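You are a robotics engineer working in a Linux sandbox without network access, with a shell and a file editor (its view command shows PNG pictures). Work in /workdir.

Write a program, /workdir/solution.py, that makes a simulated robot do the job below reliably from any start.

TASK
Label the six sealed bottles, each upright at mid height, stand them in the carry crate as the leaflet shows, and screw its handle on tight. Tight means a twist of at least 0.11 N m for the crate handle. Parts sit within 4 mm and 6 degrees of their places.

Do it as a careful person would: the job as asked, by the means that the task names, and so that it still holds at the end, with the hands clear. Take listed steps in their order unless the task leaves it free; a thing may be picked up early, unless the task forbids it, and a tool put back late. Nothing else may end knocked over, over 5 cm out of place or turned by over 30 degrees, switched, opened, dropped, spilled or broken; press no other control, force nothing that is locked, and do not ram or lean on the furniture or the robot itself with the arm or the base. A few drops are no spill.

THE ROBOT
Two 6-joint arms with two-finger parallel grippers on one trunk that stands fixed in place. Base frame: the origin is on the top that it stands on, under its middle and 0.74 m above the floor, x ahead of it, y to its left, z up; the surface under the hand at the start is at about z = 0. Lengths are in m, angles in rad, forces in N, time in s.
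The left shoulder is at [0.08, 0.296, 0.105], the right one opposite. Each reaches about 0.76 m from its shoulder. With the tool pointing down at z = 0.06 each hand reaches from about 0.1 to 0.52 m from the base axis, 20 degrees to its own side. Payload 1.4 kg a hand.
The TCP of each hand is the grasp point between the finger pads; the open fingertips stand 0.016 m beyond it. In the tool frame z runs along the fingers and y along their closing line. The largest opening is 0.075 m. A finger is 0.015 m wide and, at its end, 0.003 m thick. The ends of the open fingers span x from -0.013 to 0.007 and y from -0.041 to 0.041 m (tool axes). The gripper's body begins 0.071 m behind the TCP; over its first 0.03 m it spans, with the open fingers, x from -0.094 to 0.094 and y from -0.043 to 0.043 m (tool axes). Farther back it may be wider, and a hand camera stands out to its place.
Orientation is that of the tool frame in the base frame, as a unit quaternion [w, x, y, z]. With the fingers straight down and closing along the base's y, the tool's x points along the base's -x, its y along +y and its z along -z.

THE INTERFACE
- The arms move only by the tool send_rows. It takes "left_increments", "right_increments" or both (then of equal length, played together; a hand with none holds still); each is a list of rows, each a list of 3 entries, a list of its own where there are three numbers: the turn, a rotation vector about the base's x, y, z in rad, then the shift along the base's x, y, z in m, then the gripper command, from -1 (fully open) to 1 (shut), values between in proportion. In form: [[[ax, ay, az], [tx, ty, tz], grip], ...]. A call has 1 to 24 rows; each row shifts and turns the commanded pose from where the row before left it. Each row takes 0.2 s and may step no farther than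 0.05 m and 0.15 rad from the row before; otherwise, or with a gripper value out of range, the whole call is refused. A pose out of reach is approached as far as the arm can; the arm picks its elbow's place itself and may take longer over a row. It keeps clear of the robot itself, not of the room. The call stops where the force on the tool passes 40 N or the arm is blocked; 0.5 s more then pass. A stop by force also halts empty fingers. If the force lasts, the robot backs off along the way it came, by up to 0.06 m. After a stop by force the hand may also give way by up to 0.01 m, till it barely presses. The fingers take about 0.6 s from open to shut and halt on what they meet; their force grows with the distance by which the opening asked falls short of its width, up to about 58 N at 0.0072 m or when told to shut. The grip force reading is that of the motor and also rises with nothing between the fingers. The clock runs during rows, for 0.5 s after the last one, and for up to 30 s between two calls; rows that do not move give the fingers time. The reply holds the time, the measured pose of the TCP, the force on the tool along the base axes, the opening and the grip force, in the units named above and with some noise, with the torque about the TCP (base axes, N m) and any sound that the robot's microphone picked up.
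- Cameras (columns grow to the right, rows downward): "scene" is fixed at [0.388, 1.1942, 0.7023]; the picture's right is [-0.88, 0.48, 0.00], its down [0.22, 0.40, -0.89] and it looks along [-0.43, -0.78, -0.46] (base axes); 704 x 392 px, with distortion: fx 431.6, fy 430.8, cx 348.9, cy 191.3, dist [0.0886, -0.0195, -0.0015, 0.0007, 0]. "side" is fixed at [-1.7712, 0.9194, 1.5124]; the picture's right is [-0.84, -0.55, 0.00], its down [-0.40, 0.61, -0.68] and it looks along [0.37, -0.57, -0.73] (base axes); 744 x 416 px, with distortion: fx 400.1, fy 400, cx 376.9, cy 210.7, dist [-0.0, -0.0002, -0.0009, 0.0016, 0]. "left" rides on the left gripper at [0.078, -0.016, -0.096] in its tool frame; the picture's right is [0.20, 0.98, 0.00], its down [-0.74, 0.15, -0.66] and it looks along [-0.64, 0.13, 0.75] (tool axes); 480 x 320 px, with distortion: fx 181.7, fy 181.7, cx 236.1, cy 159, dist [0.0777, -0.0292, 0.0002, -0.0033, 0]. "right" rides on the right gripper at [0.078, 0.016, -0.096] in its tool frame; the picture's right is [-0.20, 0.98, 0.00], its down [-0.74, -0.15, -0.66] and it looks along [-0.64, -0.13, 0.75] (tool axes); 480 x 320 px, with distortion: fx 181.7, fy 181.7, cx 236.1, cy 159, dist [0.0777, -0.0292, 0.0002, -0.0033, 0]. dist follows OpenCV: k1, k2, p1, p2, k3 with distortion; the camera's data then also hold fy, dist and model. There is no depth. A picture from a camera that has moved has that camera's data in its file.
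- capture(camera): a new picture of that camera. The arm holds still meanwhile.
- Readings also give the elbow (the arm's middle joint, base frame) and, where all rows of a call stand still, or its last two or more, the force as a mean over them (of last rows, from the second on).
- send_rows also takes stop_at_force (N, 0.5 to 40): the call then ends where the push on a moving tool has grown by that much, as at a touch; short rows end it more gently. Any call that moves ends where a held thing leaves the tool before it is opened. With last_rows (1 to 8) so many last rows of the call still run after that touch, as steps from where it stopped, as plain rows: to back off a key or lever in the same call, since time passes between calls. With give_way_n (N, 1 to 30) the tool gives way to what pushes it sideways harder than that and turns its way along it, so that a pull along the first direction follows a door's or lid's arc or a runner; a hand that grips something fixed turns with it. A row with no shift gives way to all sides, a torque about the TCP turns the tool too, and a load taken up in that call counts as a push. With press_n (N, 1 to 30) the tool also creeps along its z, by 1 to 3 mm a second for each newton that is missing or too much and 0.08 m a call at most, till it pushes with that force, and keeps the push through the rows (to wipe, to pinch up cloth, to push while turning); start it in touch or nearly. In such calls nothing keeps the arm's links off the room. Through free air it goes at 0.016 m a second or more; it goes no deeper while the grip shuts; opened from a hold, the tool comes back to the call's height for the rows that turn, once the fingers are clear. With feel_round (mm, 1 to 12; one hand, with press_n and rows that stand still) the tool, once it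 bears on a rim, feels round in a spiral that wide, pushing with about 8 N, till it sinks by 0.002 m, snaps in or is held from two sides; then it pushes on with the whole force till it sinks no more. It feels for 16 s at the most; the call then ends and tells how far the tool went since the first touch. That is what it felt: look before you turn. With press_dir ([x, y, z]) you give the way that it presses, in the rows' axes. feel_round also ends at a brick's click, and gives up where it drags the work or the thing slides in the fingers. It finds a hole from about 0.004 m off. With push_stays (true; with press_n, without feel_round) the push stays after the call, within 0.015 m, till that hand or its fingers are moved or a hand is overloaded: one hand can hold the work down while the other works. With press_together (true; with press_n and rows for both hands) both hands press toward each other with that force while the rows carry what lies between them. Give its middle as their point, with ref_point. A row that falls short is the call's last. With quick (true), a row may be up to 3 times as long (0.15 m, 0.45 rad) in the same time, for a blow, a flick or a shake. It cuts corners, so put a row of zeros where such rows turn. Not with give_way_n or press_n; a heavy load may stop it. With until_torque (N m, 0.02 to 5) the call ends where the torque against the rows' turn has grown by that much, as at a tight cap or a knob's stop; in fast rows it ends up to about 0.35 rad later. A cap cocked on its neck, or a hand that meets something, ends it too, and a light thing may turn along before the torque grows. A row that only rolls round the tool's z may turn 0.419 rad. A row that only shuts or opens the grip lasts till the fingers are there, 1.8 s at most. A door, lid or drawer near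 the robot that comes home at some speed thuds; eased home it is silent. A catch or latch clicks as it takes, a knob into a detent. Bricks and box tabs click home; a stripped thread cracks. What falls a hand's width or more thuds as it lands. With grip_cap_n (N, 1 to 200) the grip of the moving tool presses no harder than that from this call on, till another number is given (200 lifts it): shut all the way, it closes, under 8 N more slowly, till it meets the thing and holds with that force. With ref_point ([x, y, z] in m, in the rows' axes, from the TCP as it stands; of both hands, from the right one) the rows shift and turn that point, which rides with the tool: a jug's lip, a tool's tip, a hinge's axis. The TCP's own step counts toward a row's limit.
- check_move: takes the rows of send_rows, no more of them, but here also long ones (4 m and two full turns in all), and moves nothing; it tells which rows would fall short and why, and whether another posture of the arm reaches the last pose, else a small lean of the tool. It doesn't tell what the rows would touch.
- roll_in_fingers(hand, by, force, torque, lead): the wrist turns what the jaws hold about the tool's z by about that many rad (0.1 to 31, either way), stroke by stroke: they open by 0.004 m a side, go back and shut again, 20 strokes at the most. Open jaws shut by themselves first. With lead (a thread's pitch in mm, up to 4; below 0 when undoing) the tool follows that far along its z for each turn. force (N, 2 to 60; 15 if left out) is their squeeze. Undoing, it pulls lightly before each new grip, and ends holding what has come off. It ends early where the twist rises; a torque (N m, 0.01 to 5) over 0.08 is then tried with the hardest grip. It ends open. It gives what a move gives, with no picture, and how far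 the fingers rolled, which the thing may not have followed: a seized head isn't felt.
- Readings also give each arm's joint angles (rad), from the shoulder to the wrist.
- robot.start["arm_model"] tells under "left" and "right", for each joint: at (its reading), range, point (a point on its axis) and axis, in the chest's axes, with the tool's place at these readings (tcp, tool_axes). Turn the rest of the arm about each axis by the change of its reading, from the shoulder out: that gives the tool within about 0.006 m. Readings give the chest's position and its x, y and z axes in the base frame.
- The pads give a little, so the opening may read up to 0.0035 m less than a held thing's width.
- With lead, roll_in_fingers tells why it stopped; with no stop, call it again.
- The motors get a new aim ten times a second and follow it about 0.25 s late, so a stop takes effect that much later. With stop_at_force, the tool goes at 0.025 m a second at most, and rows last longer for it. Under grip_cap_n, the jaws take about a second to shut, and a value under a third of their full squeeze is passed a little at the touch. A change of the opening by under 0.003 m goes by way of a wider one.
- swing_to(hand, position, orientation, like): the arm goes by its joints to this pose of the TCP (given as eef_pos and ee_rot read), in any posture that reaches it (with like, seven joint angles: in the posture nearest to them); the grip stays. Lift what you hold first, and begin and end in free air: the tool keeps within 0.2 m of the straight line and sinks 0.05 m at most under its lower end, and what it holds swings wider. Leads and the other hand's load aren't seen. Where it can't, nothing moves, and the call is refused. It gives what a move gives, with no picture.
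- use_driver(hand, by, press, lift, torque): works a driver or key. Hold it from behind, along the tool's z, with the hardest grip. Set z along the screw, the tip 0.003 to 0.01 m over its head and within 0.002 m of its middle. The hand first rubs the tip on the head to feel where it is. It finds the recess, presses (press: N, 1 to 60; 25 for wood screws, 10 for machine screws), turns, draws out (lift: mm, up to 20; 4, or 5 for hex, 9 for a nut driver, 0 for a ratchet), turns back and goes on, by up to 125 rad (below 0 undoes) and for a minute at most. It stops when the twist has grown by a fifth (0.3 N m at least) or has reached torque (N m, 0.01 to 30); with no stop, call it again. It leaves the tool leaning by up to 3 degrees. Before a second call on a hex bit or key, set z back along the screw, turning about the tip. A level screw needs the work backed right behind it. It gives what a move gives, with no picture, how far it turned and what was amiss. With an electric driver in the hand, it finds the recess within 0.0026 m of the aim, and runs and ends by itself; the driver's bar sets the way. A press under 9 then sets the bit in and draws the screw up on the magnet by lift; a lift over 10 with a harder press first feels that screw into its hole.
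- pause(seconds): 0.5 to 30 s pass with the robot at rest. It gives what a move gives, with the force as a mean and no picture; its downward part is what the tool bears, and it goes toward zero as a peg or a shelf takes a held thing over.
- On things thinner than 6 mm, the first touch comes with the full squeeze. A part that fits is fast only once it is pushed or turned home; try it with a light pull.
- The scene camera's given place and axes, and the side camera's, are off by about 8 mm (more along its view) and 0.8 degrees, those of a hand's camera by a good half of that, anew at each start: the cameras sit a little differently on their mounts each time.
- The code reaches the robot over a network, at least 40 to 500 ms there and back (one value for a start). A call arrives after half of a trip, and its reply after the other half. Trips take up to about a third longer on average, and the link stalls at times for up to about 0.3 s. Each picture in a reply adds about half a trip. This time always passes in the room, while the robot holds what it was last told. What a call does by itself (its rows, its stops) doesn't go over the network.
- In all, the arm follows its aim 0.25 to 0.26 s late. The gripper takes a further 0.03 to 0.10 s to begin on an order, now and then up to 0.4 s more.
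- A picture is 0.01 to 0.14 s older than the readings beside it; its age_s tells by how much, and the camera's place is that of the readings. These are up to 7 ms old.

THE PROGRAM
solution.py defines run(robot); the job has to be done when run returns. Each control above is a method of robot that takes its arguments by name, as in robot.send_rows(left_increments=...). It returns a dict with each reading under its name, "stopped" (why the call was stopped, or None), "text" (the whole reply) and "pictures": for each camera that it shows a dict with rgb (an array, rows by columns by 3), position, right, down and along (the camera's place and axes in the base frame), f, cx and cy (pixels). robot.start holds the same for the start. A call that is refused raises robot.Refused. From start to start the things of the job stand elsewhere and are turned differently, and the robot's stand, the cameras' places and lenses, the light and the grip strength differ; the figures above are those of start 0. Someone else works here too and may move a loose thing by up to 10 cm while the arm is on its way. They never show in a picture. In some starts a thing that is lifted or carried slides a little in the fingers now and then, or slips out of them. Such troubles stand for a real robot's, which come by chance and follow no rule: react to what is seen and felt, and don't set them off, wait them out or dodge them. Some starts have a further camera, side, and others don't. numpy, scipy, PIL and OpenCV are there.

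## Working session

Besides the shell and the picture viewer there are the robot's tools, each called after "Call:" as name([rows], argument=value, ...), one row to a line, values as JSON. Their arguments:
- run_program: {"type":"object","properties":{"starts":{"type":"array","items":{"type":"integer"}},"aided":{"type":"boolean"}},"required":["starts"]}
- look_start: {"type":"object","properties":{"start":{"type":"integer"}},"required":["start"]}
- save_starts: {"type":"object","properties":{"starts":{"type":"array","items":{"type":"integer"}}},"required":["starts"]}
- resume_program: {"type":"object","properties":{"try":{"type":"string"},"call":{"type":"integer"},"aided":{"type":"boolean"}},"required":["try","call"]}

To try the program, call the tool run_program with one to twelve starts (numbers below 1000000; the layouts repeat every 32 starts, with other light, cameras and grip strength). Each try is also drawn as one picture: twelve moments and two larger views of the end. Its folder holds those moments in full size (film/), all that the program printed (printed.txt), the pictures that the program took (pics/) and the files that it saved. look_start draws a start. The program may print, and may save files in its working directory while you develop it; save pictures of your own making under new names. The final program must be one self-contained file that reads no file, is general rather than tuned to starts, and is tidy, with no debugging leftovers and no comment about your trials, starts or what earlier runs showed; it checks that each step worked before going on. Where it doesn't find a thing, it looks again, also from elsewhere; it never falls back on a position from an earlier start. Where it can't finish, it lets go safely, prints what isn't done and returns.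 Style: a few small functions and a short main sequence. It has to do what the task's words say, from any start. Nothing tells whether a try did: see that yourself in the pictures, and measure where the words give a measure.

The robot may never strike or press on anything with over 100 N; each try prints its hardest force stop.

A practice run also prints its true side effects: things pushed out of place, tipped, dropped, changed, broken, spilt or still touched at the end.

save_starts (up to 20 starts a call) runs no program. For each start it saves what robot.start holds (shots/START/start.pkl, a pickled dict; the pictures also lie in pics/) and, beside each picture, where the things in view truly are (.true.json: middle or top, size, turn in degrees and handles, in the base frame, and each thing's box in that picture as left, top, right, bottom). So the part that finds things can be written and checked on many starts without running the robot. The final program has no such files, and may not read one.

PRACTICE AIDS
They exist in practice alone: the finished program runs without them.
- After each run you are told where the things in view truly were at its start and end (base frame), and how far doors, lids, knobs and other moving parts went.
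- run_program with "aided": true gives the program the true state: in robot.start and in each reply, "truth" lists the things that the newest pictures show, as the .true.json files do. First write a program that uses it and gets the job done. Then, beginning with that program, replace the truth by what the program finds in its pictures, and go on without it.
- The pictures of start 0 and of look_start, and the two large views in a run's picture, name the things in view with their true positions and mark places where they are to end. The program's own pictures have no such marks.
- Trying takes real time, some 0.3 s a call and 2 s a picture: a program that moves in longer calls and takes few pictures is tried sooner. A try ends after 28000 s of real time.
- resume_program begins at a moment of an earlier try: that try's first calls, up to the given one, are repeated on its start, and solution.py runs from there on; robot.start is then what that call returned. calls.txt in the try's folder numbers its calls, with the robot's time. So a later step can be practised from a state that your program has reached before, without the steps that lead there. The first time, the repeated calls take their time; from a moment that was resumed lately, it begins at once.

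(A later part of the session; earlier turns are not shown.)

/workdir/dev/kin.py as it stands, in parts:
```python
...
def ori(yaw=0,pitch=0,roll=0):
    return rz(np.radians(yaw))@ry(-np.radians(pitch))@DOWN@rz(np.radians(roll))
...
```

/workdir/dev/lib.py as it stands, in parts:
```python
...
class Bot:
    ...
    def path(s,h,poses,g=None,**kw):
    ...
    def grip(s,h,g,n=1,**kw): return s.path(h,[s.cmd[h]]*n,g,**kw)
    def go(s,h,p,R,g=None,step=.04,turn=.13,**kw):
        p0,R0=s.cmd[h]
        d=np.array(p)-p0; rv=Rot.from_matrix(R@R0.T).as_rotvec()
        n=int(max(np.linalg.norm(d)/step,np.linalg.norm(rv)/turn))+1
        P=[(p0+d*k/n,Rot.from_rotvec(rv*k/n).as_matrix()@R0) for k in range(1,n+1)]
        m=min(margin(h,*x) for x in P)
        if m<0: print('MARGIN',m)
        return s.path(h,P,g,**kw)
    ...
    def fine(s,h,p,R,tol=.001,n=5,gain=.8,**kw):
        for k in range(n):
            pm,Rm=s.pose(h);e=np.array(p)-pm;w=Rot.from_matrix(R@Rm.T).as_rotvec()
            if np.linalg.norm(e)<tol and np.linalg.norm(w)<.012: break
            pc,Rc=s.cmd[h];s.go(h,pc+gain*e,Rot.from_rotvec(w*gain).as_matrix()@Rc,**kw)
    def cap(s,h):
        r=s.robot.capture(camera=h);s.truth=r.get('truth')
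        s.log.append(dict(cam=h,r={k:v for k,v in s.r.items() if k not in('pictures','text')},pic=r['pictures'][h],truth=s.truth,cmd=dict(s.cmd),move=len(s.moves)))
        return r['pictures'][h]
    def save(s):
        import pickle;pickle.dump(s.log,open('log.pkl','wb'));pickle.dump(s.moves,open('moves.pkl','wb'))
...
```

```bash
cd /workdir; cat dev/vis.py dev/geom.py dev/fit009.py dev/view.py; ls runs; cat runs/021_start0/printed.txt | cut -c1-330 | tail -40; cat runs/021_start0/calls.txt | tail -50
```

```text
from common import *
from kin import *
from scipy.ndimage import map_coordinates
def rv(v): return Rot.from_rotvec(v).as_matrix()
class Cam:
    def __init__(s,d,rgb=None):
        s.d=d;s.p=np.array(d['position'],float)
        U,_,V=np.linalg.svd(np.array([d['right'],d['down'],d['along']],float).T);s.R=U@V
        s.K=np.array([[d['f'],0,d['cx']],[0,d.get('fy',d['f']),d['cy']],[0,0,1]]);s.dist=np.array(d.get('dist',[0]*5),float)
        s.rgb=d['rgb'] if rgb is None else rgb
    def moved(s,x):
        c=Cam.__new__(Cam);c.__dict__=dict(s.__dict__);c.p=s.p+x[:3];c.R=rv(x[3:6])@s.R;return c
    def proj(s,P):
        Q=(np.asarray(P,float)-s.p)@s.R;z=np.maximum(Q[...,2],1e-3);x=Q[...,0]/z;y=Q[...,1]/z
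        k1,k2,p1,p2,k3=s.dist;r2=x*x+y*y;rr=np.minimum(r2,3.2);g=1+rr*(k1+rr*(k2+rr*k3))
        return np.stack([s.K[0,0]*(x*g+2*p1*x*y+p2*(rr+2*np.minimum(x*x,3.2)))+s.K[0,2],s.K[1,1]*(y*g+p1*(rr+2*np.minimum(y*y,3.2))+2*p2*x*y)+s.K[1,2]],-1)
    def ray(s,uv):
        uv=np.asarray(uv,float);n=cv2.undistortPointsIter(uv.reshape(-1,1,2),s.K,s.dist,None,None,(3,30,1e-6)).reshape(uv.shape)
        d=np.concatenate([n,np.ones(n.shape[:-1]+(1,))],-1)@s.R.T
        return d/np.linalg.norm(d,axis=-1,keepdims=True)
    def onz(s,uv,z):
        d=s.ray(uv);return s.p+d*((z-s.p[2])/d[...,2:3])
def rundir(run): return glob.glob(f'/workdir/runs/{run}_*')[0]
def pic(run,name):
    f=f'{rundir(run)}/pics/{name}'
    return Cam(json.load(open(f+'.json')),np.array(Image.open(f+'.png').convert('RGB')))
def seg(a,b,step=.004,n=None):
    a=np.array(a,float);b=np.array(b,float);n=n or max(2,int(np.linalg.norm(b-a)/step));t=(np.arange(n)+.5)/n
    return np.hstack([a+t[:,None]*(b-a),np.tile((b-a)/np.linalg.norm(b-a),(n,1))])
def poly(P,step=.004): return np.vstack([seg(P[i],P[(i+1)%len(P)],step) for i in range(len(P))])
def rect(a,b,z,c=(0,0)): return poly([[c[0]-a,c[1]-b,z],[c[0]+a,c[1]-b,z],[c[0]+a,c[1]+b,z],[c[0]-a,c[1]+b,z]])
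def place(E,x,y,yaw,z=0): R=rz(yaw);return np.hstack([E[:,:3]@R.T+[x,y,z],E[:,3:]@R.T])
def label_edges():
    a=np.linspace(-.78,.78,9);c=.0185;zc=.021
    arc=np.c_[.0252*np.sin(a),0*a,zc+.0252*np.cos(a),np.cos(a),0*a,-np.sin(a)]
    return np.vstack([arc+[0,-.02,0,0,0,0],seg([c,-.02,.038],[c,.02,.038]),arc*[1,1,1,-1,-1,-1]+[0,.02,0,0,0,0],seg([-c,.02,.038],[-c,-.02,.038])])
def rack_edges():
    return np.vstack([place(label_edges(),x,y,0) for x in(-.033,.033) for y in(-.055,0,.055)])
def find(cam,F,E,rng,signed=True,mask=None,thr=4):
    u=cam.proj(E[:,:3]);t=cam.proj(E[:,:3]+1e-4*E[:,3:])-u;t/=np.linalg.norm(t,axis=1,keepdims=True)+1e-12
    n=np.c_[-t[:,1],t[:,0]];s=np.arange(-rng-1,rng+1.01,.5)
    q=u[:,None]+s[None,:,None]*n[:,None]
    v=sum(map_coordinates(F,[q[...,1]+k*t[:,1:2],q[...,0]+k*t[:,0:1]],order=1,mode='nearest') for k in(-1,0,1))/3
    g=v[:,:-2]-v[:,2:];g=g if signed else abs(g);s=s[1:-1]
    k=np.clip(np.argmax(g*(1-.3*(s/rng)**2),1),1,len(s)-2);i=np.arange(len(k))
    a,b,c=g[i,k-1],g[i,k],g[i,k+1];o=s[k]+.5*np.clip((a-c)/(2*(a-2*b+c)-1e-9),-1,1)
    e=u+o[:,None]*n;H,W=F.shape
    ok=(b>thr)&(b>=a)&(b>=c)&(u[:,0]>2)&(u[:,0]<W-3)&(u[:,1]>2)&(u[:,1]<H-3)&((E[:,:3]-cam.p)@cam.R[:,2]>.01)
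    if mask is not None: ok&=~mask[np.clip(e[:,1].round().astype(int),0,H-1),np.clip(e[:,0].round().astype(int),0,W-1)]
    return e,n,ok
def draw(cam,Es,sc=3,crop=None,rot=True,pts=None):
    im=cv2.resize(cam.rgb,None,fx=sc,fy=sc,interpolation=cv2.INTER_CUBIC)
    for E in Es:
        for u in cam.proj(E[:,:3])[(E[:,:3]-cam.p)@cam.R[:,2]>.01]:
            if abs(u).max()<2000: cv2.circle(im,tuple((((u+.5)*sc-.5)*8).round().astype(int).tolist()),8,(255,0,255),-1,16,3)
    if pts is not None:
        for u in pts: cv2.circle(im,tuple((((u+.5)*sc-.5)*8).round().astype(int).tolist()),8,(0,255,0),-1,16,3)
    if rot: im=im[::-1,::-1]
    if crop: im=im[int(crop[1]*sc):int(crop[3]*sc),int(crop[0]*sc):int(crop[2]*sc)]
    return np.ascontiguousarray(im)
def gray(c): return cv2.GaussianBlur(c.rgb.astype(np.float32).mean(2),(0,0),.6)
def align(x0,setup,sig,ranges=(10,7,5,3,2,2),soft=1.):
    """setup(x)->list of (cam,F,E,signed,mask)"""
    x=np.array(x0,float);sig=np.array(sig,float)
    for rng in ranges:
        S=setup(x);M=[find(c,F,E,rng,sg,m) for c,F,E,sg,m in S]
        def res(x): return np.concatenate([((c.proj(E[:,:3])-e)*n).sum(1)[ok] for (c,F,E,sg,m),(e,n,ok) in zip(setup(x),M)])
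        r=res(x);J=np.array([(res(x+np.eye(len(x))[i]*1e-5)-r)/1e-5 for i in range(len(x))]).T
        d=np.zeros(len(x))
        for it in range(6):
            rr=r+J@d;w=1/(1+(rr/max(soft*.4,rng*.2*soft))**2)
            Hh=(J.T*w)@J+np.diag(1/sig**2);d=-np.linalg.solve(Hh,(J.T*w)@r+(x-x0)/sig**2)
        x=x+d
    rr=r+J@d
    return x,dict(n=len(rr),inl=int((abs(rr)<.7).sum()),med=np.median(abs(rr)),sd=np.sqrt(np.diag(np.linalg.inv(Hh)))*.5,M=M)
def logs(run): return pickle.load(open(rundir(run)+'/log.pkl','rb'))
def grid(im,x0,y0,sc,step=10):
    im=im.copy()
    for x in range((x0+step-1)//step*step,int(x0+im.shape[1]//sc),step):
        u=int((x-x0+.5)*sc);cv2.line(im,(u,0),(u,8),(0,255,255),1);cv2.putText(im,str(x),(u-12,20),0,.35,(0,255,255),1)
        for y in range((y0+step-1)//step*step,int(y0+im.shape[0]//sc),step):
            v=int((y-y0+.5)*sc);cv2.circle(im,(u,v),1,(0,255,255),-1)
    for y in range((y0+step-1)//step*step,int(y0+im.shape[0]//sc),step):
        v=int((y-y0+.5)*sc);cv2.putText(im,str(y),(0,v+4),0,.35,(0,255,255),1)
    return im
def zoom(c,box,sc,Es=(),gamma=1.,step=10):
    im=draw(c,Es,sc,box,rot=False)
    if gamma!=1: im=(255*(im/255.)**gamma).astype(np.uint8)
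    return grid(im,box[0],box[1],sc,step)
def toolcam(c,r,h):
    w,x,y,z=r[h+'_ee_rot'];R=Rot.from_quat([x,y,z,w]).as_matrix();t=c.moved(np.zeros(6))
    t.p=R.T@(c.p-r[h+'_eef_pos']);t.R=R.T@c.R;return t
def fitrack(c,E):
    F=cv2.GaussianBlur(c.rgb[...,2].astype(np.float32),(0,0),.6)
    x,i=align(np.zeros(6),lambda x:[(c.moved(x),F,E,True,None)],[.008]*3+[.04]*3,(12,10,7,5,3,2,2))
    return c.moved(x),x,i
def tri(obs):
    A=np.zeros((3,3));b=np.zeros(3)
    for c,u in obs:
        d=c.ray(u);M=np.eye(3)-np.outer(d,d);A+=M;b+=M@c.p
    P=np.linalg.solve(A,b);return P,[np.round(np.linalg.norm(c.proj(P)-u),1) for c,u in obs]
from vis import *
def boxedges(lo,hi,n=(14,10,4),bottom=True):
    E=[]
    for ax in range(3):
        o=[a for a in range(3) if a!=ax]
        for u in(lo,hi):
            for v in(lo,hi):
                a=np.zeros(3);a[o[0]]=u[o[0]];a[o[1]]=v[o[1]];b=a.copy();a[ax]=lo[ax];b[ax]=hi[ax]
                if n[ax] and (bottom or ax==2 or a[2]==hi[2]): E.append(seg(a,b,n=n[ax]))
    return np.vstack(E)
def hidden(P,eye,boxes):
    d=eye-P;d=np.where(abs(d)<1e-9,1e-9,d);out=np.zeros(len(P),bool)
    for lo,hi in boxes:
        a=(np.array(lo)+2e-4-P)/d;b=(np.array(hi)-2e-4-P)/d
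        t0=np.minimum(a,b).max(1);t1=np.maximum(a,b).min(1);out|=(t1>np.maximum(t0,0))
    return out
def findc(cam,F,E,rng,mask=None,thr=5):
    u=cam.proj(E[:,:3]);t=cam.proj(E[:,:3]+1e-4*E[:,3:])-u;t/=np.linalg.norm(t,axis=1,keepdims=True)+1e-12
    n=np.c_[-t[:,1],t[:,0]];s=np.arange(-rng-1,rng+1.01,.5)
    q=(u[:,None]+s[None,:,None]*n[:,None])
    v=sum(cv2.remap(F,(q+k*t[:,None]).astype(np.float32),None,cv2.INTER_LINEAR,borderMode=cv2.BORDER_REPLICATE) for k in(-1,0,1))/3
    g=np.linalg.norm(v[:,:-2]-v[:,2:],axis=2);s=s[1:-1]
    k=np.clip(np.argmax(g*(1-.5*(s/rng)**2),1),1,len(s)-2);i=np.arange(len(k))
    a,b,c=g[i,k-1],g[i,k],g[i,k+1];o=s[k]+.5*np.clip((a-c)/(2*(a-2*b+c)-1e-9),-1,1)
    e=u+o[:,None]*n;H,W=F.shape[:2]
    ok=(b>thr)&(b>=a)&(b>=c)&(u[:,0]>2)&(u[:,0]<W-3)&(u[:,1]>2)&(u[:,1]<H-3)&((E[:,:3]-cam.p)@cam.R[:,2]>.01)
    if mask is not None: ok&=~mask[np.clip(e[:,1].round().astype(int),0,H-1),np.clip(e[:,0].round().astype(int),0,W-1)]
    return e,n,ok
def ring(r,z,n=24,c=(0,0)):
    a=np.arange(n)*2*np.pi/n;return np.c_[c[0]+r*np.cos(a),c[1]+r*np.sin(a),z+0*a,-np.sin(a),np.cos(a),0*a]
def sides(eye,r,z0,z1,n=5,r1=None):
    a=np.arctan2(eye[1],eye[0]);d=np.hypot(eye[0],eye[1]);r1=r1 or r;E=[]
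    for s in(1,-1):
        b=a+s*np.arccos(min(r/d,1));u=np.array([np.cos(b),np.sin(b)]);E.append(seg([*(r*u),z0],[*(r1*u),z1],n=n))
    return np.vstack(E)
def facing(E,eye): return ((eye[:2]-E[:,:2])*E[:,:2]).sum(1)>0
def crate(p,eye):
    a,b,h,ra,rb,rw,bw,bh,dx,dt,dh,sr,sh,fl=p
    B=[([-a,-b,0],[a,-b+.002,h]),([-a,b-.002,0],[a,b,h]),([-a,-b,0],[-a+.002,b,h]),([a-.002,-b,0],[a,b,h]),([-a,-bw,0],[a,bw,bh]),([dx-dt,-b,0],[dx+dt,b,dh]),([-dx-dt,-b,0],[-dx+dt,b,dh]),([-a,-b,0],[a,b,fl])]
    def rc(a,b,z): return boxedges([-a,-b,0],[a,b,z],(20,16,0),False)
    E=np.vstack([rc(a,b,0),boxedges([-a,-b,0],[a,b,h-.004],(0,0,6)),rc(ra,rb,h),rc(ra-rw,rb-rw,h)]+[seg([-.08,s*bw,z],[.08,s*bw,z],n=20) for s in(1,-1) for z in(bh,fl)]+[seg([s*dx+t*dt,u*.012,dh],[s*dx+t*dt,u*.06,dh],n=8) for s in(1,-1) for t in(1,-1) for u in(1,-1)]+[ring(sr,sh,8),sides(eye,sr,bh+.002,bh+.008,3)])
    return E,~hidden(E[:,:3],eye,B)
def rack(p,eye):
    a,b,h,ry_,rw,rl,rh=p
    B=[([-a,-b,0],[a,b,h])]+[([s*ry_-rw,-rl,0],[s*ry_+rw,rl,rh]) for s in(1,-1)]+[([x-.017,y-.02,.038],[x+.017,y+.02,.0445]) for x in(-.033,.033) for y in(-.055,0,.055)]
    E=np.vstack([boxedges(*B[0],(14,20,0)),boxedges(*B[1],(2,30,6),False),boxedges(*B[2],(2,30,6),False)])
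    n=len(E);E=np.vstack([E,rack_edges()]);ok=~hidden(E[:,:3],eye,B);ok[n:]=True
    return E,ok
def cradle(p,eye):
    a,b,h,x1,x2,t,w,vh,v0,vw,s0,s1,sw,sh=p
    B=[([-a,-b,0],[a,b,h]),([s0,-sw,0],[s1,sw,sh])]
    E=[boxedges(*B[0],(20,10,0)),boxedges(*B[1],(2,8,4),False)]
    for x in(x1,x2):
        for s in(1,-1):
            for u in(x-t,x+t): E+=[seg([u,0,v0],[u,s*vw,vh],n=6),seg([u,s*w,h],[u,s*w,vh],n=3)]
            E+=[seg([x-t,s*w,vh],[x+t,s*w,vh],n=2)]
            for k in range(1,6): B.append(([x-t,min(s*vw*k/5,s*w),0],[x+t,max(s*vw*k/5,s*w),v0+(vh-v0)*k/5-.0005]))
    E=np.vstack(E);return E,~hidden(E[:,:3],eye,B)
def handle(p,eye):
    r0,h0,r1,h1,sr,a,b,z0,z1=p
    R=[ring(r0,0),ring(r0,h0),ring(r1,h1),sides(eye,r1,h0+.003,h1-.002),sides(eye,sr,h1+.005,z0-.01,16),boxedges([-a,-b,z0],[a,b,z1],(8,2,2))]
    E=np.vstack(R);ok=~hidden(E[:,:3],eye,[([-a,-b,z0],[a,b,z1]),([-r1*.8,-r1*.8,0],[r1*.8,r1*.8,h1])]);ok[:24]&=facing(R[0],eye)
    return E,ok
def gmask(c):
    g=cv2.GaussianBlur(c.rgb,(0,0),1).astype(int);m=np.zeros(g.shape[:2],np.uint8)
    for P in c.gpoly: cv2.fillPoly(m,[np.array(P,np.int32)],1)
    return cv2.dilate(m,np.ones((7,7)))>0
GL=[[(191,119),(172,141),(99,195),(83,214),(110,270),(100,320),(370,320),(397,264),(365,214),(314,163),(295,137),(286,155),(282,235),(255,236),(245,257),(168,251),(182,190),(194,130)]]
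if __name__=='__main__':
    C=pickle.load(open('../tmp/C.pkl','rb'))
    for n in['015','019','022']:
        c=pic('006',n+'_left');c0=pic('006','017_left');c1=C['017']
        dR=c0.R.T@c1.R;dp=c0.R.T@(c1.p-c0.p);c.p=c.p+c.R@dp;c.R=c.R@dR;C[n]=c
    names=list(C);cams=[C[n] for n in names]
    for n,c in C.items():
        c.gpoly=GL if n!='r' else [[(288,127),(285,190),(295,260),(200,245),(186,160),(178,146),(150,190),(100,240),(70,320),(420,320),(410,220),(320,170)]];c.mask=gmask(c);c.F=cv2.GaussianBlur(c.rgb.astype(np.float32),(0,0),.6)
    O=[(crate,[.377,.058,np.radians(-92)],[.085,.064,.04,.0865,.0655,.004,.009,.036,.028,.001,.037,.003,.048,.003]),
       (rack,[.219,-.139,np.radians(-173)],[.055,.09,.008,.033,.004,.085,.045]),
       (cradle,[.203,.045,np.radians(-90)],[.075,.035,.008,-.05,.04,.006,.033,.028,.01,.028,-.075,-.067,.022,.036]),
       (handle,[.394,-.15,np.radians(-59)],[.026,.008,.015,.035,.006,.029,.008,.15,.166])]
    if os.path.exists('../tmp/O.pkl'): O=[(f,a,b) for (f,_,_),(a,b) in zip(O,pickle.load(open('../tmp/O.pkl','rb')))]
    x0=np.concatenate([np.zeros(6*len(cams))]+[np.r_[a,b] for f,a,b in O]);sig=np.concatenate([[.004]*3+[.02]*3]*len(cams)+[[.0003,.0003,.005]+[.003]*len(b) for f,a,b in O])
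    def setup(x):
        out=[]
        for i,c in enumerate(cams):
            c=c.moved(x[6*i:6*i+6]);k=6*len(cams);Es=[];Vs=[]
            for f,a,b in O:
                q=x[k:k+3];p=x[k+3:k+3+len(b)];k+=3+len(b)
                E,v=f(p,rz(-q[2])@(c.p-[q[0],q[1],0]));Es.append(place(E,*q));Vs.append(v)
            out.append((c,np.vstack(Es),np.concatenate(Vs)))
        return out
    x=x0.copy()
    for rng in(5,4,3,2.5,2,1.5,1.5):
        S=setup(x);M=[]
        for c,E,v in S:
            e,n,ok=findc(c,c.F,E,rng,c.mask);M.append((e,n,ok&v))
        res=lambda x:np.concatenate([((c.proj(E[:,:3])-e)*n).sum(1)[ok] for (c,E,v),(e,n,ok) in zip(setup(x),M)])
        r=res(x);J=np.array([(res(x+np.eye(len(x))[i]*1e-5)-r)/1e-5 for i in range(len(x))]).T;d=0*x
        for it in range(8):
            rr=r+J@d;w=1/(1+(rr/max(.4,rng*.2))**2);d=-np.linalg.solve((J.T*w)@J+np.diag(1/sig**2),(J.T*w)@r+(x-x0)/sig**2)
        x=x+d;print(rng,len(r),np.median(abs(rr)))
    k=6*len(cams);sv=[]
    for f,a,b in O:
        print(f.__name__,x[k:k+2],np.degrees(x[k+2]),(x[k+3:k+3+len(b)]*1000).round(1));sv.append((a,x[k+3:k+3+len(b)]));k+=3+len(b)
    pickle.dump(sv,open('../tmp/O_new.pkl','wb'))
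    S=dict(zip(names,setup(x)));pickle.dump({n:S[n][0] for n in S},open('../tmp/C2.pkl','wb'))
    sheet([draw(S[n][0],[S[n][1][S[n][2]]],3,b) for n,b in [('017',(130,110,400,300)),('029',(0,100,320,290)),('022',(20,60,340,320)),('r',(120,110,400,320))]],2,'../tmp/v.png')
from geom import *
import sys
from lib import quat2R
OP=[b for a,b in pickle.load(open('../tmp/O_new.pkl','rb'))]
def grip_mask(L):
    m=np.median([l['pic']['rgb'].max(2) for l in L],0)
    s=np.std([cv2.GaussianBlur(l['pic']['rgb'].astype(np.float32),(0,0),1)[...,2] for l in L],0)
    k=(m<95).astype(np.uint8);k=cv2.morphologyEx(k,cv2.MORPH_CLOSE,np.ones((9,9)))
    return cv2.dilate(k,np.ones((7,7)))>0
def solve(res,x,x0,sig,scale,its=6):
    r=res(x);J=np.array([(res(x+np.eye(len(x))[i]*1e-5)-r)/1e-5 for i in range(len(x))]).T;d=0*x
    for it in range(its):
        rr=r+J@d;w=1/(1+(rr/scale)**2);H=(J.T*w)@J+np.diag(1/sig**2);d=-np.linalg.solve(H,(J.T*w)@r+(x-x0)/sig**2)
    return x+d,rr,H
if __name__=='__main__':
  for run in sys.argv[1:]:
    L=pickle.load(open(f'/workdir/runs/{run}/log.pkl','rb'));T=list({(t['name'],tuple(t['centre'])):t for l in L for t in l['truth']}.values())
    cr=[t for t in T if t['name']=='carry crate'][0];lb=[t for t in T if t['name']=='sticky label'];hd=[t for t in T if t['name']=='crate handle'][0]
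    assert len(lb)==6
    poses=np.array([[*cr['centre'][:2],np.radians(cr['yaw'])],[*np.mean([t['centre'][:2] for t in lb],0),np.radians(lb[0]['yaw'])],[*hd['centre'][:2],np.radians(hd['yaw'])]])
    fs=[(crate,OP[0]),(rack,OP[1]),(handle,OP[3])]
    mask=grip_mask(L);C=[]
    for l in L:
        c=Cam(l['pic']);c.F=cv2.GaussianBlur(c.rgb.astype(np.float32),(0,0),.6);c.Rt=quat2R(l['r']['left_ee_rot']);c.E=[]
        for (f,p),q in zip(fs,poses):
            E,v=f(p,rz(-q[2])@(c.p-[q[0],q[1],0]));c.E.append(E[v])
        C.append(c)
    def cam(c,x): return c.moved(np.r_[c.Rt@x[:3],c.Rt@x[3:6]])
    def edges(c,P): return np.vstack([place(E,*q) for E,q in zip(c.E,P)])
    for c in C: c.W=edges(c,poses)
    best=None
    for init in [(0,0,0,0,0,0),(0,0,0,0,.05,0),(0,0,0,0,-.05,0)]:
        x=np.array(init,float)
        for rng in(14,12,10,8,6,5,4,4,3):
            M=[findc(cam(c,x),c.F,c.W,rng,mask,8) for c in C]
            x,rr,H=solve(lambda x:np.concatenate([((cam(c,x).proj(c.W[ok,:3])-e[ok])*n[ok]).sum(1) for c,(e,n,ok) in zip(C,M)]),x,0*x,np.array([.01]*3+[.05]*3),rng*.3)
        sc=(abs(rr)<1).sum();print(run,sc,len(rr),x[:3]*1000,np.degrees(x[3:]))
        if best is None or sc>best[0]: best=(sc,x)
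    x0=best[1];out=[]
    sig=np.array([.003]*3+[.015]*3)
    for c,l in zip(C,L):
        bb=None
        for init in [0]+[s*.015*np.eye(6)[k] for k in(3,4,5) for s in(1,-1)]:
            x=x0+init
            for rng in(6,4,3,2,1.5):
                e,n,ok=findc(cam(c,x),c.F,c.W,rng,mask,6)
                x,rr,H=solve(lambda x:((cam(c,x).proj(c.W[ok,:3])-e[ok])*n[ok]).sum(1),x,x0,sig*3,max(.4,rng*.2))
            sc=(abs(rr)<.5).sum()
            if bb is None or sc>bb[0]: bb=(sc,x,rr,H)
        sc,x,rr,H=bb;c2=cam(c,x);sd=np.sqrt(np.diag(np.linalg.inv(H)))
        q=np.delete(l['r']['left_joint angles'],2)
        print(q.round(2),sc,len(rr),(x[:3]*1000).round(1),np.degrees(x[3:]).round(2),(sd[:3]*1000).max().round(1))
        out.append(dict(q=q,p=c2.p,R=c2.R,H=H,x=x,n=sc,p0=c.p,R0=c.R,Rt=c.Rt,pt=np.array(l['r']['left_eef_pos']),move=l['move']))
    pickle.dump(out,open(f'../tmp/{run}_fit.pkl','wb'))
import sys
from common import *
# usage: view.py run glob cols scale rot180
run,pat,cols,sc=sys.argv[1],sys.argv[2],int(sys.argv[3]),float(sys.argv[4])
rot=len(sys.argv)>5 and sys.argv[5]=='r'
d=glob.glob(f'/workdir/runs/{run}_*')[0]
fs=[]
for p in pat.split(','): fs+=sorted(glob.glob(f'{d}/{p}.png'))
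ims=[]
for f in fs:
    im=np.array(Image.open(f).convert('RGB'))
    if rot: im=im[::-1,::-1]
    im=cv2.resize(im,None,fx=sc,fy=sc,interpolation=cv2.INTER_CUBIC if sc>1 else cv2.INTER_AREA)
    ims.append(txt(im,os.path.basename(f)[:-4]))
sheet(ims,cols,'/workdir/tmp/v.png');print(len(ims))
002_start1
004_start0
005_start0
006_start0
007_start0
008_start0
009_start0
009_start11
009_start25
010_start0
011_start0
012_start0
013_start0
014_start0
015_start0
016_start0
017_start0
018_start0
019_start0
020_start0
021_start0
  t75.2 [0.1972 0.033  0.0735] e [-0.7 -1.4 -4.6] [-0.4 -0.1 -0.3] F [-0.3, -0.7, 1.3] M [0.05, 0.06, -0.01] gap 0.0449 0.1  
   TRUTH [('bottle', [0.203, 0.028, 0.043], 0.0, 90, [0.013, 0.072]), (' label', [0.203, 0.037, 0.064], 180.0, 2, [0.06, 0.068])]
  t76.7 [0.1991 0.0333 0.1015] e [  1.2  -1.1 -16.6] [ 0.2  0.2 -0.2] F [-1.5, 1.9, -2.2] M [-0.07, -0.01, 0.02] gap 0.0449 0.0  
   TRUTH [('bottle', [0.203, 0.028, 0.043], 0.0, 90, [0.013, 0.072]), (' label', [0.203, 0.037, 0.064], 180.0, 2, [0.06, 0.068])]
  t78.2 [0.1987 0.0324 0.1025] e [  0.8  -2.  -15.6] [-0.  -0.  -0.1] F [0.2, -0.3, -1.5] M [-0.01, 0.0, 0.01] gap 0.0146 0.2  
  t83.8 [0.1995 0.0333 0.0927] e [-1.3 -3.1 -6.2] [-0.6 -0.1 -0.1] F [1.9, -2.2, 0.6] M [0.05, 0.05, 0.01] gap 0.0146 0.0  
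   TRUTH [('bottle', [0.203, 0.028, 0.043], 0.0, 90, [0.013, 0.072]), (' label', [0.203, 0.037, 0.064], 180.0, 2, [0.06, 0.068])]
  t85.2 [0.2002 0.0331 0.09  ] e [-0.6 -3.3 -4.9] [-0.7 -0.  -0. ] F [-0.1, -0.7, 1.5] M [0.02, 0.0, 0.02] gap 0.0146 0.0  
   TRUTH [('bottle', [0.203, 0.028, 0.043], 0.0, 90, [0.013, 0.072]), (' label', [0.203, 0.037, 0.064], 180.0, 2, [0.06, 0.068])]
  t86.5 [0.2003 0.0331 0.0871] e [-0.5 -3.3 -3.8] [-0.8 -0.1 -0. ] F [-0.1, -2.2, 2.5] M [0.1, 0.05, 0.04] gap 0.0146 0.1  
   TRUTH [('bottle', [0.203, 0.028, 0.043], 0.0, 90, [0.013, 0.072]), (' label', [0.203, 0.037, 0.064], 180.0, 2, [0.06, 0.068])]
  t87.7 [0.2004 0.033  0.0865] e [-0.4 -3.4 -0.4] [-0.9 -0.  -0. ] F [1.1, -2.2, 6.5] M [0.08, 0.09, 0.02] gap 0.0146 0.1  
   TRUTH [('bottle', [0.203, 0.028, 0.043], 0.0, 90, [0.013, 0.072]), (' label', [0.203, 0.037, 0.064], 180.0, 2, [0.059, 0.069])]
  t89.0 [0.2001 0.0327 0.0861] e [-0.7 -3.7  3.2] [-0.9 -0.  -0. ] F [0.6, -3.5, 10.2] M [0.12, 0.1, -0.01] gap 0.0146 0.0  
   TRUTH [('bottle', [0.203, 0.028, 0.043], 0.0, 90, [0.013, 0.072]), (' label', [0.203, 0.037, 0.064], 180.0, 2, [0.059, 0.069])]
  t90.3 [0.2002 0.0332 0.0855] e [-0.6 -3.2  6.6] [-1.3 -0.3 -0. ] F [0.0, -0.9, 12.6] M [0.14, 0.12, 0.03] gap 0.0146 0.2  
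   TRUTH [('bottle', [0.203, 0.028, 0.042], 0.0, 90, [0.013, 0.072]), (' label', [0.203, 0.037, 0.064], 180.0, 3, [0.059, 0.069])]
  t91.5 [0.1999 0.0331 0.0854] e [-0.9 -3.3 10.5] [-1.5 -0.4 -0. ] F [0.6, -2.9, 13.8] M [0.18, 0.13, -0.01] gap 0.0146 0.4  
   TRUTH [('bottle', [0.203, 0.028, 0.042], 0.0, 90, [0.013, 0.072]), (' label', [0.203, 0.037, 0.064], 180.0, 3, [0.059, 0.069])]
  t93.0 [0.1997 0.0347 0.1145] e [ -1.1  -1.7 -10.4] [-1.1 -0.2 -0.1] F [-1.4, 2.4, -2.1] M [-0.05, -0.01, 0.0] gap 0.0146 0.1  
   TRUTH [('bottle', [0.203, 0.028, 0.043], 0.0, 90, [0.013, 0.072]), (' label', [0.203, 0.037, 0.064], 180.0, 2, [0.06, 0.069])]
50 53.6 s send_rows
51 54.5 s send_rows
52 55.4 s send_rows
53 56.2 s send_rows
54 57.2 s send_rows
55 57.4 s capture
56 59.8 s send_rows
57 60.0 s capture
58 62.0 s send_rows
59 62.1 s capture
60 63.8 s send_rows
61 64.7 s send_rows
62 65.7 s send_rows
63 66.6 s send_rows
64 67.5 s send_rows
65 68.4 s send_rows
66 68.6 s capture
67 69.7 s send_rows
68 69.9 s capture
69 70.9 s send_rows
70 71.1 s capture
71 72.2 s send_rows
72 72.4 s capture
73 73.4 s send_rows
74 75.2 s send_rows
75 75.5 s capture
76 76.7 s send_rows
77 77.0 s capture
78 78.2 s send_rows
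79 79.2 s send_rows
80 80.1 s send_rows
81 81.1 s send_rows
82 82.0 s send_rows
83 82.9 s send_rows
84 83.8 s send_rows
85 84.2 s capture
86 85.2 s send_rows
87 85.4 s capture
88 86.5 s send_rows
89 86.7 s capture
90 87.7 s send_rows
91 88.0 s capture
92 89.0 s send_rows
93 89.2 s capture
94 90.3 s send_rows
95 90.5 s capture
96 91.5 s send_rows
97 91.8 s capture
98 93.0 s send_rows
99 93.2 s capture
```

View /workdir/start0/pics/000_scene.png

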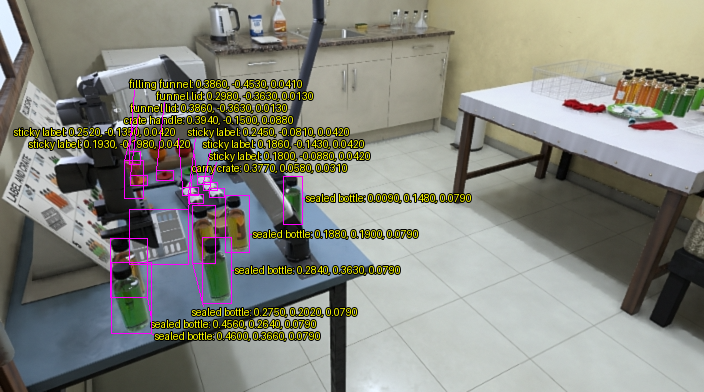

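```bash
cd /workdir; ls runs/019_start0 runs/021_start0; for r in 019 020; do cat runs/${r}_start0/*.py; done; head -c 2500 runs/021_start0/printed.txt
```

```text
runs/019_start0:
calls.txt
film
film.png
log.pkl
moves.pkl
pics
printed.txt
solution.py

runs/021_start0:
calls.txt
film
film.png
log.pkl
moves.pkl
pics
printed.txt
solution.py
import sys; sys.path.insert(0,'/workdir/dev')
from lib import *
L='left'
def tr(b,at,h='right'):
    b.cap(h);o=[t for t in b.truth if t['name']=='sealed bottle' and np.linalg.norm(np.array(t['centre'][:2])-at)<.075 or 'cradle' in t['name']]
    print('   TRUTH',[(t['name'][-6:],t['centre'],t['yaw'],t['tilt'],t['foot_top_z']) for t in o])
def run(robot):
    b=Bot(robot);b.g[L]=1;b.quiet=True
    b.go('right',[.36,-.05,.2],ori(115,30,20))
    b.grip(L,1,1,grip_cap_n=200)
    b.go(L,b.cmd[L][0]+[0,0,.06],b.cmd[L][1],step=.015)
    C=np.array([.203,.045+.066,.036])+[-.002,-.003,0]
    def arc(a,pitch,up=0): a=np.radians(a);return C+.149*np.array([0,-np.sin(a),np.cos(a)])+[0,0,up],ori(-90,pitch)
    b.go(L,*arc(0,30,.025),step=.02);tr(b,C[:2])
    b.go(L,*arc(20,10,.015),step=.02);b.fine(L,*arc(20,10,.012),n=2);b.quiet=False;tr(b,C[:2]);b.cap(L)
    b.go(L,*arc(20,10,-.004),step=.004);tr(b,C[:2])
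    b.grip(L,1,1,grip_cap_n=12);tr(b,C[:2])
    for a,p,u in[(35,10,-.006),(50,10,-.006),(65,10,-.006),(80,10,-.006),(90,10,-.004)]:
        b.go(L,*arc(a,p,u),step=.008);tr(b,C[:2]-[0,.04])
    b.cap(L);b.grip(L,-.15,2);tr(b,C[:2]-[0,.04]);b.go(L,b.cmd[L][0]+[0,0,.05],b.cmd[L][1]);tr(b,C[:2]-[0,.04]);b.cap(L)
    b.save()
import sys; sys.path.insert(0,'/workdir/dev')
from lib import *
L='left'
def tr(b,h=L):
    b.cap(h);o=[t for t in b.truth if (t['name']=='sealed bottle' and t['tilt']>20) or 'cradle' in t['name'] or t['name']=='sticky label' and t['centre'][0]>.195 and t['centre'][1]>-.1]
    print('   TRUTH',[(t['name'][-6:],t['centre'],t['yaw'],t['tilt'],t['foot_top_z']) for t in o])
def run(robot):
    b=Bot(robot);b.g[L]=-.3;b.quiet=True;off=np.array([-.003,-.003,-.001])
    b.go('right',[.38,-.22,.25],ori(100,40,0))
    P=np.array([.245,-.081,.051])+off;R=ori(-83,5)
    b.go(L,P+[0,0,.03],R);b.fine(L,P+[0,0,.012],R);b.go(L,b.cmd[L][0]-[0,0,.012],b.cmd[L][1]);b.fine(L,P,R,n=3);b.quiet=False;tr(b)
    b.grip(L,1,1,grip_cap_n=5);tr(b)
    b.go(L,b.cmd[L][0]+[0,0,.055],b.cmd[L][1],step=.01);tr(b)
    P=np.array([.203,.0365,.043+.017+.013])+off;R=ori(-90,5)
    b.go(L,P+[0,0,.02],R);b.quiet=True;b.fine(L,P+[0,0,.012],R);b.quiet=False;tr(b)
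    for k in range(6):
        b.go(L,b.cmd[L][0]-[0,0,.004],b.cmd[L][1]);tr(b)
    b.save()
  t75.2 [0.1972 0.033  0.0735] e [-0.7 -1.4 -4.6] [-0.4 -0.1 -0.3] F [-0.3, -0.7, 1.3] M [0.05, 0.06, -0.01] gap 0.0449 0.1  
   TRUTH [('bottle', [0.203, 0.028, 0.043], 0.0, 90, [0.013, 0.072]), (' label', [0.203, 0.037, 0.064], 180.0, 2, [0.06, 0.068])]
  t76.7 [0.1991 0.0333 0.1015] e [  1.2  -1.1 -16.6] [ 0.2  0.2 -0.2] F [-1.5, 1.9, -2.2] M [-0.07, -0.01, 0.02] gap 0.0449 0.0  
   TRUTH [('bottle', [0.203, 0.028, 0.043], 0.0, 90, [0.013, 0.072]), (' label', [0.203, 0.037, 0.064], 180.0, 2, [0.06, 0.068])]
  t78.2 [0.1987 0.0324 0.1025] e [  0.8  -2.  -15.6] [-0.  -0.  -0.1] F [0.2, -0.3, -1.5] M [-0.01, 0.0, 0.01] gap 0.0146 0.2  
  t83.8 [0.1995 0.0333 0.0927] e [-1.3 -3.1 -6.2] [-0.6 -0.1 -0.1] F [1.9, -2.2, 0.6] M [0.05, 0.05, 0.01] gap 0.0146 0.0  
   TRUTH [('bottle', [0.203, 0.028, 0.043], 0.0, 90, [0.013, 0.072]), (' label', [0.203, 0.037, 0.064], 180.0, 2, [0.06, 0.068])]
  t85.2 [0.2002 0.0331 0.09  ] e [-0.6 -3.3 -4.9] [-0.7 -0.  -0. ] F [-0.1, -0.7, 1.5] M [0.02, 0.0, 0.02] gap 0.0146 0.0  
   TRUTH [('bottle', [0.203, 0.028, 0.043], 0.0, 90, [0.013, 0.072]), (' label', [0.203, 0.037, 0.064], 180.0, 2, [0.06, 0.068])]
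  t86.5 [0.2003 0.0331 0.0871] e [-0.5 -3.3 -3.8] [-0.8 -0.1 -0. ] F [-0.1, -2.2, 2.5] M [0.1, 0.05, 0.04] gap 0.0146 0.1  
   TRUTH [('bottle', [0.203, 0.028, 0.043], 0.0, 90, [0.013, 0.072]), (' label', [0.203, 0.037, 0.064], 180.0, 2, [0.06, 0.068])]
  t87.7 [0.2004 0.033  0.0865] e [-0.4 -3.4 -0.4] [-0.9 -0.  -0. ] F [1.1, -2.2, 6.5] M [0.08, 0.09, 0.02] gap 0.0146 0.1  
   TRUTH [('bottle', [0.203, 0.028, 0.043], 0.0, 90, [0.013, 0.072]), (' label', [0.203, 0.037, 0.064], 180.0, 2, [0.059, 0.069])]
  t89.0 [0.2001 0.0327 0.0861] e [-0.7 -3.7  3.2] [-0.9 -0.  -0. ] F [0.6, -3.5, 10.2] M [0.12, 0.1, -0.01] gap 0.0146 0.0  
   TRUTH [('bottle', [0.203, 0.028, 0.043], 0.0, 90, [0.013, 0.072]), (' label', [0.203, 0.037, 0.064], 180.0, 2, [0.059, 0.069])]
  t90.3 [0.2002 0.0332 0.0855] e [-0.6 -3.2  6.6] [-1.3 -0.3 -0. ] F [0.0, -0.9, 12.6] M [0.14, 0.12, 0.03] gap 0.0146 0.2  
   TRUTH [('bottle', [0.203, 0.028, 0.042], 0.0, 90, [0.013, 0.072]), (' label', [0.203, 0.037, 0.064], 180.0, 3, [0.059, 0.069])]
  t91.5 [0.1999 0.0331 0.0854] e [-0.9 -3.3 10.5] [-1.5 -0.4 -0. ] F [0.6, -2.9, 13.8] M [0.18, 0.13, -0.01] gap 0.0146 0.4  
   TRUTH [('bottle', [0.203, 0.028, 0.042], 0.0, 90, [0.013, 0.072]), (' label', [0.203, 0.037, 0.064], 180.0, 3, [0.059, 0.069])]
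  t93.0 [0.1997 0.0347 0.1145] e [ -1.1  -1.7 -10.4] [-1.1 -0.2 -0.1] 
```

```bash
cd /workdir; python3 dev/kin.py 2>&1 | tail -14; cat > solution.py <<'EOF'
import sys; sys.path.insert(0,'/workdir/dev')
from lib import *
L='left'
def tr(b,h='right'):
    b.cap(h);o=[t for t in b.truth if (t['name']=='sealed bottle' and abs(t['centre'][1]-.05)<.09 and t['centre'][0]>.1) or t['name']=='sticky label' and t['centre'][1]>-.07 or 'cradle' in t['name']]
    print('   TRUTH',[(t['name'][-6:],t['centre'],t['yaw'],t['tilt'],t['foot_top_z']) for t in o])
def run(robot):
    b=Bot(robot);b.quiet=True
    b.go('right',[.36,-.05,.2],ori(115,30,20))
    b.grip(L,-.3,1)
    off=np.array([-.003,-.003,0])
    B=np.array([.203,.1065,.043])+off
    def arc(a,pitch,up=0,dy=0): a=np.radians(a);return B+.149*np.array([0,-np.sin(a),np.cos(a)])+[0,dy,up],ori(-90,pitch)
    b.go(L,*arc(90,10,.07));b.go(L,*arc(90,10,.02));b.fine(L,*arc(90,10,.0),n=3);b.quiet=False;tr(b);b.cap(L)
    b.grip(L,1,1,grip_cap_n=10);tr(b)
    for a,p,u in[(75,10,.005),(60,10,.005),(45,10,.005),(30,10,.005),(20,10,.003),(10,10,0),(0,10,0)]:
        b.go(L,*arc(a,p,u),step=.01);tr(b)
    b.cap(L);b.go(L,b.cmd[L][0]+[0,0,.03],b.cmd[L][1]);tr(b);b.cap(L)
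    b.save()
EOF
```

```text
[ 0.3978 -0.2946  0.1203] [0.3979, -0.2947, 0.1207] [0.009 0.457 1.285 1.426 1.559 0.01 ] [0.009 0.457 1.285 1.426 1.559 0.01 ]
max z for pitch (rows) vs radius from the arm base (cols)
    [0.1  0.15 0.2  0.25 0.3  0.35 0.4  0.45 0.5  0.55 0.6  0.65 0.7 ]
-30 0.00-0.10 0.00-0.09 0.00-0.07 0.00-0.04 0.00-0.00     -         -         -         -         -         -         -         -    
-20 0.00-0.11 0.00-0.11 0.00-0.10 0.00-0.09 0.00-0.06 0.00-0.01     -         -         -         -         -         -         -    
-10 0.00-0.12 0.00-0.14 0.00-0.14 0.00-0.13 0.00-0.11 0.00-0.08 0.00-0.03     -         -         -         -         -         -    
  0 0.00-0.14 0.00-0.16 0.00-0.17 0.00-0.17 0.00-0.16 0.00-0.14 0.00-0.10 0.00-0.04     -         -         -         -         -    
 10 0.00-0.16 0.00-0.18 0.00-0.21 0.00-0.21 0.00-0.21 0.00-0.19 0.00-0.17 0.00-0.12 0.00-0.04     -         -         -         -    
 20 0.00-0.18 0.00-0.22 0.00-0.24 0.00-0.25 0.00-0.25 0.00-0.24 0.00-0.23 0.00-0.19 0.00-0.13 0.00-0.03     -         -         -    
 30 0.00-0.21 0.00-0.26 0.00-0.28 0.00-0.29 0.00-0.30 0.00-0.29 0.00-0.28 0.00-0.25 0.00-0.20 0.00-0.12 0.00-0.01     -         -    
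 45 0.07-0.28 0.00-0.33 0.00-0.35 0.00-0.36 0.00-0.37 0.00-0.37 0.00-0.35 0.00-0.33 0.00-0.29 0.00-0.24 0.00-0.17 0.00-0.06     -    
 60     -     0.11-0.41 0.04-0.43 0.03-0.44 0.00-0.45 0.00-0.44 0.00-0.42 0.00-0.40 0.00-0.36 0.00-0.33 0.00-0.28 0.00-0.21 0.00-0.09
 75     -     0.21-0.49 0.14-0.49 0.10-0.49 0.07-0.49 0.00-0.49 0.00-0.49 0.00-0.47 0.00-0.45 0.00-0.41 0.00-0.36 0.00-0.31 0.00-0.23
 90     -         -     0.23-0.49 0.15-0.49 0.14-0.49 0.09-0.49 0.08-0.49 0.06-0.49 0.03-0.49 0.00-0.48 0.00-0.45 0.00-0.40 0.00-0.33
```

Call:
resume_program(try="021_start0", call=98, aided=true)

```text
start 0: the program ran to its end; ended at 119 s after 29 calls; force stops 0; side effects: six bottle is still touched; picture: runs/022_start0/film.png
truly, at the start (base frame, m): carry crate middle [0.377, 0.058, 0.031], turned -92.0 degrees; sealed bottle middle [0.188, 0.19, 0.079], turned -57.0 degrees; sticky label middle [0.18, -0.088, 0.042], turned -173.0 degrees; sealed bottle middle [0.275, 0.202, 0.079], turned 50.0 degrees; sticky label middle [0.186, -0.143, 0.042], turned -173.0 degrees; sealed bottle middle [0.456, 0.264, 0.079], turned 102.0 degrees; sticky label middle [0.193, -0.198, 0.042], turned -173.0 degrees; sealed bottle middle [0.009, 0.148, 0.079], turned 95.0 degrees; sticky label middle [0.245, -0.081, 0.042], turned -173.0 degrees; sealed bottle middle [0.284, 0.363, 0.079], turned 7.0 degrees; sticky label middle [0.252, -0.135, 0.042], turned -173.0 degrees; sealed bottle middle [0.46, 0.366, 0.079], turned 98.0 degrees; crate handle middle [0.394, -0.15, 0.088], turned -59.0 degrees; funnel lid middle [0.386, -0.363, 0.013], turned -90.0 degrees; funnel lid middle [0.298, -0.363, 0.013], turned -90.0 degrees; filling funnel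 middle [0.386, -0.453, 0.041], turned -90.0 degrees
truly, at the end (base frame, m): carry crate middle [0.377, 0.058, 0.031], turned -92.0 degrees; sealed bottle middle [0.208, 0.125, 0.143], turned -84.0 degrees; sticky label middle [0.18, -0.088, 0.042], turned -173.0 degrees; sealed bottle middle [0.275, 0.202, 0.079], turned 50.0 degrees; sticky label middle [0.186, -0.143, 0.042], turned -173.0 degrees; sealed bottle middle [0.456, 0.264, 0.079], turned 102.0 degrees; sticky label middle [0.193, -0.198, 0.042], turned -173.0 degrees; sealed bottle middle [0.009, 0.148, 0.079], turned 95.0 degrees; sticky label middle [0.209, 0.148, 0.138], turned 176.0 degrees; sealed bottle middle [0.284, 0.363, 0.079], turned 7.0 degrees; sticky label middle [0.252, -0.135, 0.042], turned -173.0 degrees; sealed bottle middle [0.46, 0.366, 0.079], turned 98.0 degrees; sticky label middle [0.258, -0.19, 0.042], turned -173.0 degrees; crate handle middle [0.394, -0.15, 0.088], turned -59.0 degrees; handle stand middle [0.394, -0.15, 0.02], turned -59.0 degrees; bottle cradle middle [0.204, 0.045, 0.018], turned -90.0 degrees
068, 0.086]), ('cradle', [0.204, 0.045, 0.018], -90.0, 0, [0.0, 0.036])]
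  t106.9 [ 0.199  -0.0268  0.1108] e [ -1.   -1.3 -11.7] [1.6 0.9 0.1] F [-0.6, -1.5, -2.6] M [-0.07, -0.02, 0.01] gap 0.0315 7.4  
   TRUTH [('bottle', [0.203, 0.036, 0.077], -78.0, 59, [0.013, 0.141]), (' label', [0.205, 0.056, 0.091], 178.0, 31, [0.076, 0.105]), ('cradle', [0.204, 0.045, 0.018], -90.0, 0, [0.0, 0.036])]
  t108.8 [ 0.2004 -0.0045  0.1429] e [  0.4  -2.6 -10.5] [1.5 0.7 0.1] F [-0.5, 0.9, -4.3] M [-0.08, 0.02, 0.01] gap 0.0316 7.5  
   TRUTH [('bottle', [0.204, 0.037, 0.087], -82.0, 29, [0.005, 0.169]), (' label', [0.205, 0.06, 0.089], 178.0, 61, [0.069, 0.109]), ('cradle', [0.204, 0.045, 0.018], -90.0, 0, [0.0, 0.036])]
  t111.2 [0.2027 0.0229 0.1712] e [ 2.7 -6.1 -5.8] [0.7 0.3 0.4] F [0.5, -2.7, -1.2] M [-0.1, -0.05, 0.0] gap 0.0315 10.6  
   TRUTH [('bottle', [0.207, 0.048, 0.108], -85.0, 11, [0.026, 0.191]), (' label', [0.208, 0.071, 0.103], 176.0, 79, [0.083, 0.123]), ('cradle', [0.204, 0.045, 0.018], -90.0, 0, [0.0, 0.036])]
  t113.0 [0.204  0.0455 0.1811] e [ 4.  -7.  -4.9] [ 0.5 -0.   0.4] F [2.0, -3.4, 0.8] M [-0.06, -0.04, 0.04] gap 0.0315 10.6  
   TRUTH [('bottle', [0.208, 0.07, 0.118], -84.0, 11, [0.036, 0.201]), (' label', [0.21, 0.092, 0.113], 176.0, 79, [0.093, 0.134]), ('cradle', [0.204, 0.045, 0.018], -90.0, 0, [0.0, 0.036])]
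  t114.7 [0.2057 0.0701 0.1861] e [ 5.7 -7.5 -3.6] [ 0.4 -0.1  0.4] F [0.8, -3.4, -1.2] M [-0.1, -0.06, -0.01] gap 0.0315 11.0  
   TRUTH [('bottle', [0.21, 0.094, 0.124], -84.0, 11, [0.041, 0.206]), (' label', [0.211, 0.117, 0.118], 176.0, 79, [0.098, 0.139]), ('cradle', [0.204, 0.045, 0.018], -90.0, 0, [0.0, 0.036])]
  t116.4 [0.2063 0.0971 0.1885] e [ 6.3 -6.4 -3.5] [ 0.3 -0.2  0.4] F [0.2, -2.3, -0.7] M [-0.07, -0.06, 0.01] gap 0.0315 10.5  
   TRUTH [('bottle', [0.21, 0.122, 0.126], -84.0, 11, [0.044, 0.209]), (' label', [0.212, 0.144, 0.121], 176.0, 79, [0.101, 0.142]), ('cradle', [0.204, 0.045, 0.018], -90.0, 0, [0.0, 0.036])]
MARGIN -0.04700288205458447
  t118.0 [0.2034 0.1013 0.2048] e [  3.4  -2.2 -17.2] [ 0.5 -0.1  0.3] F [-2.8, 3.2, -5.6] M [-0.11, -0.04, -0.01] gap 0.0315 10.6  ['left hand out of reach, approached as far as the arm can: row 1 (row 1: joint 4 at its end (1 is at the shoulder); short by 0.014 m and 0.0 rad)']
   TRUTH [('bottle', [0.208, 0.125, 0.143], -84.0, 11, [0.061, 0.226]), (' label', [0.209, 0.148, 0.138], 176.0, 79, [0.117, 0.158]), ('cradle', [0.204, 0.045, 0.018], -90.0, 0, [0.0, 0.036])]
```

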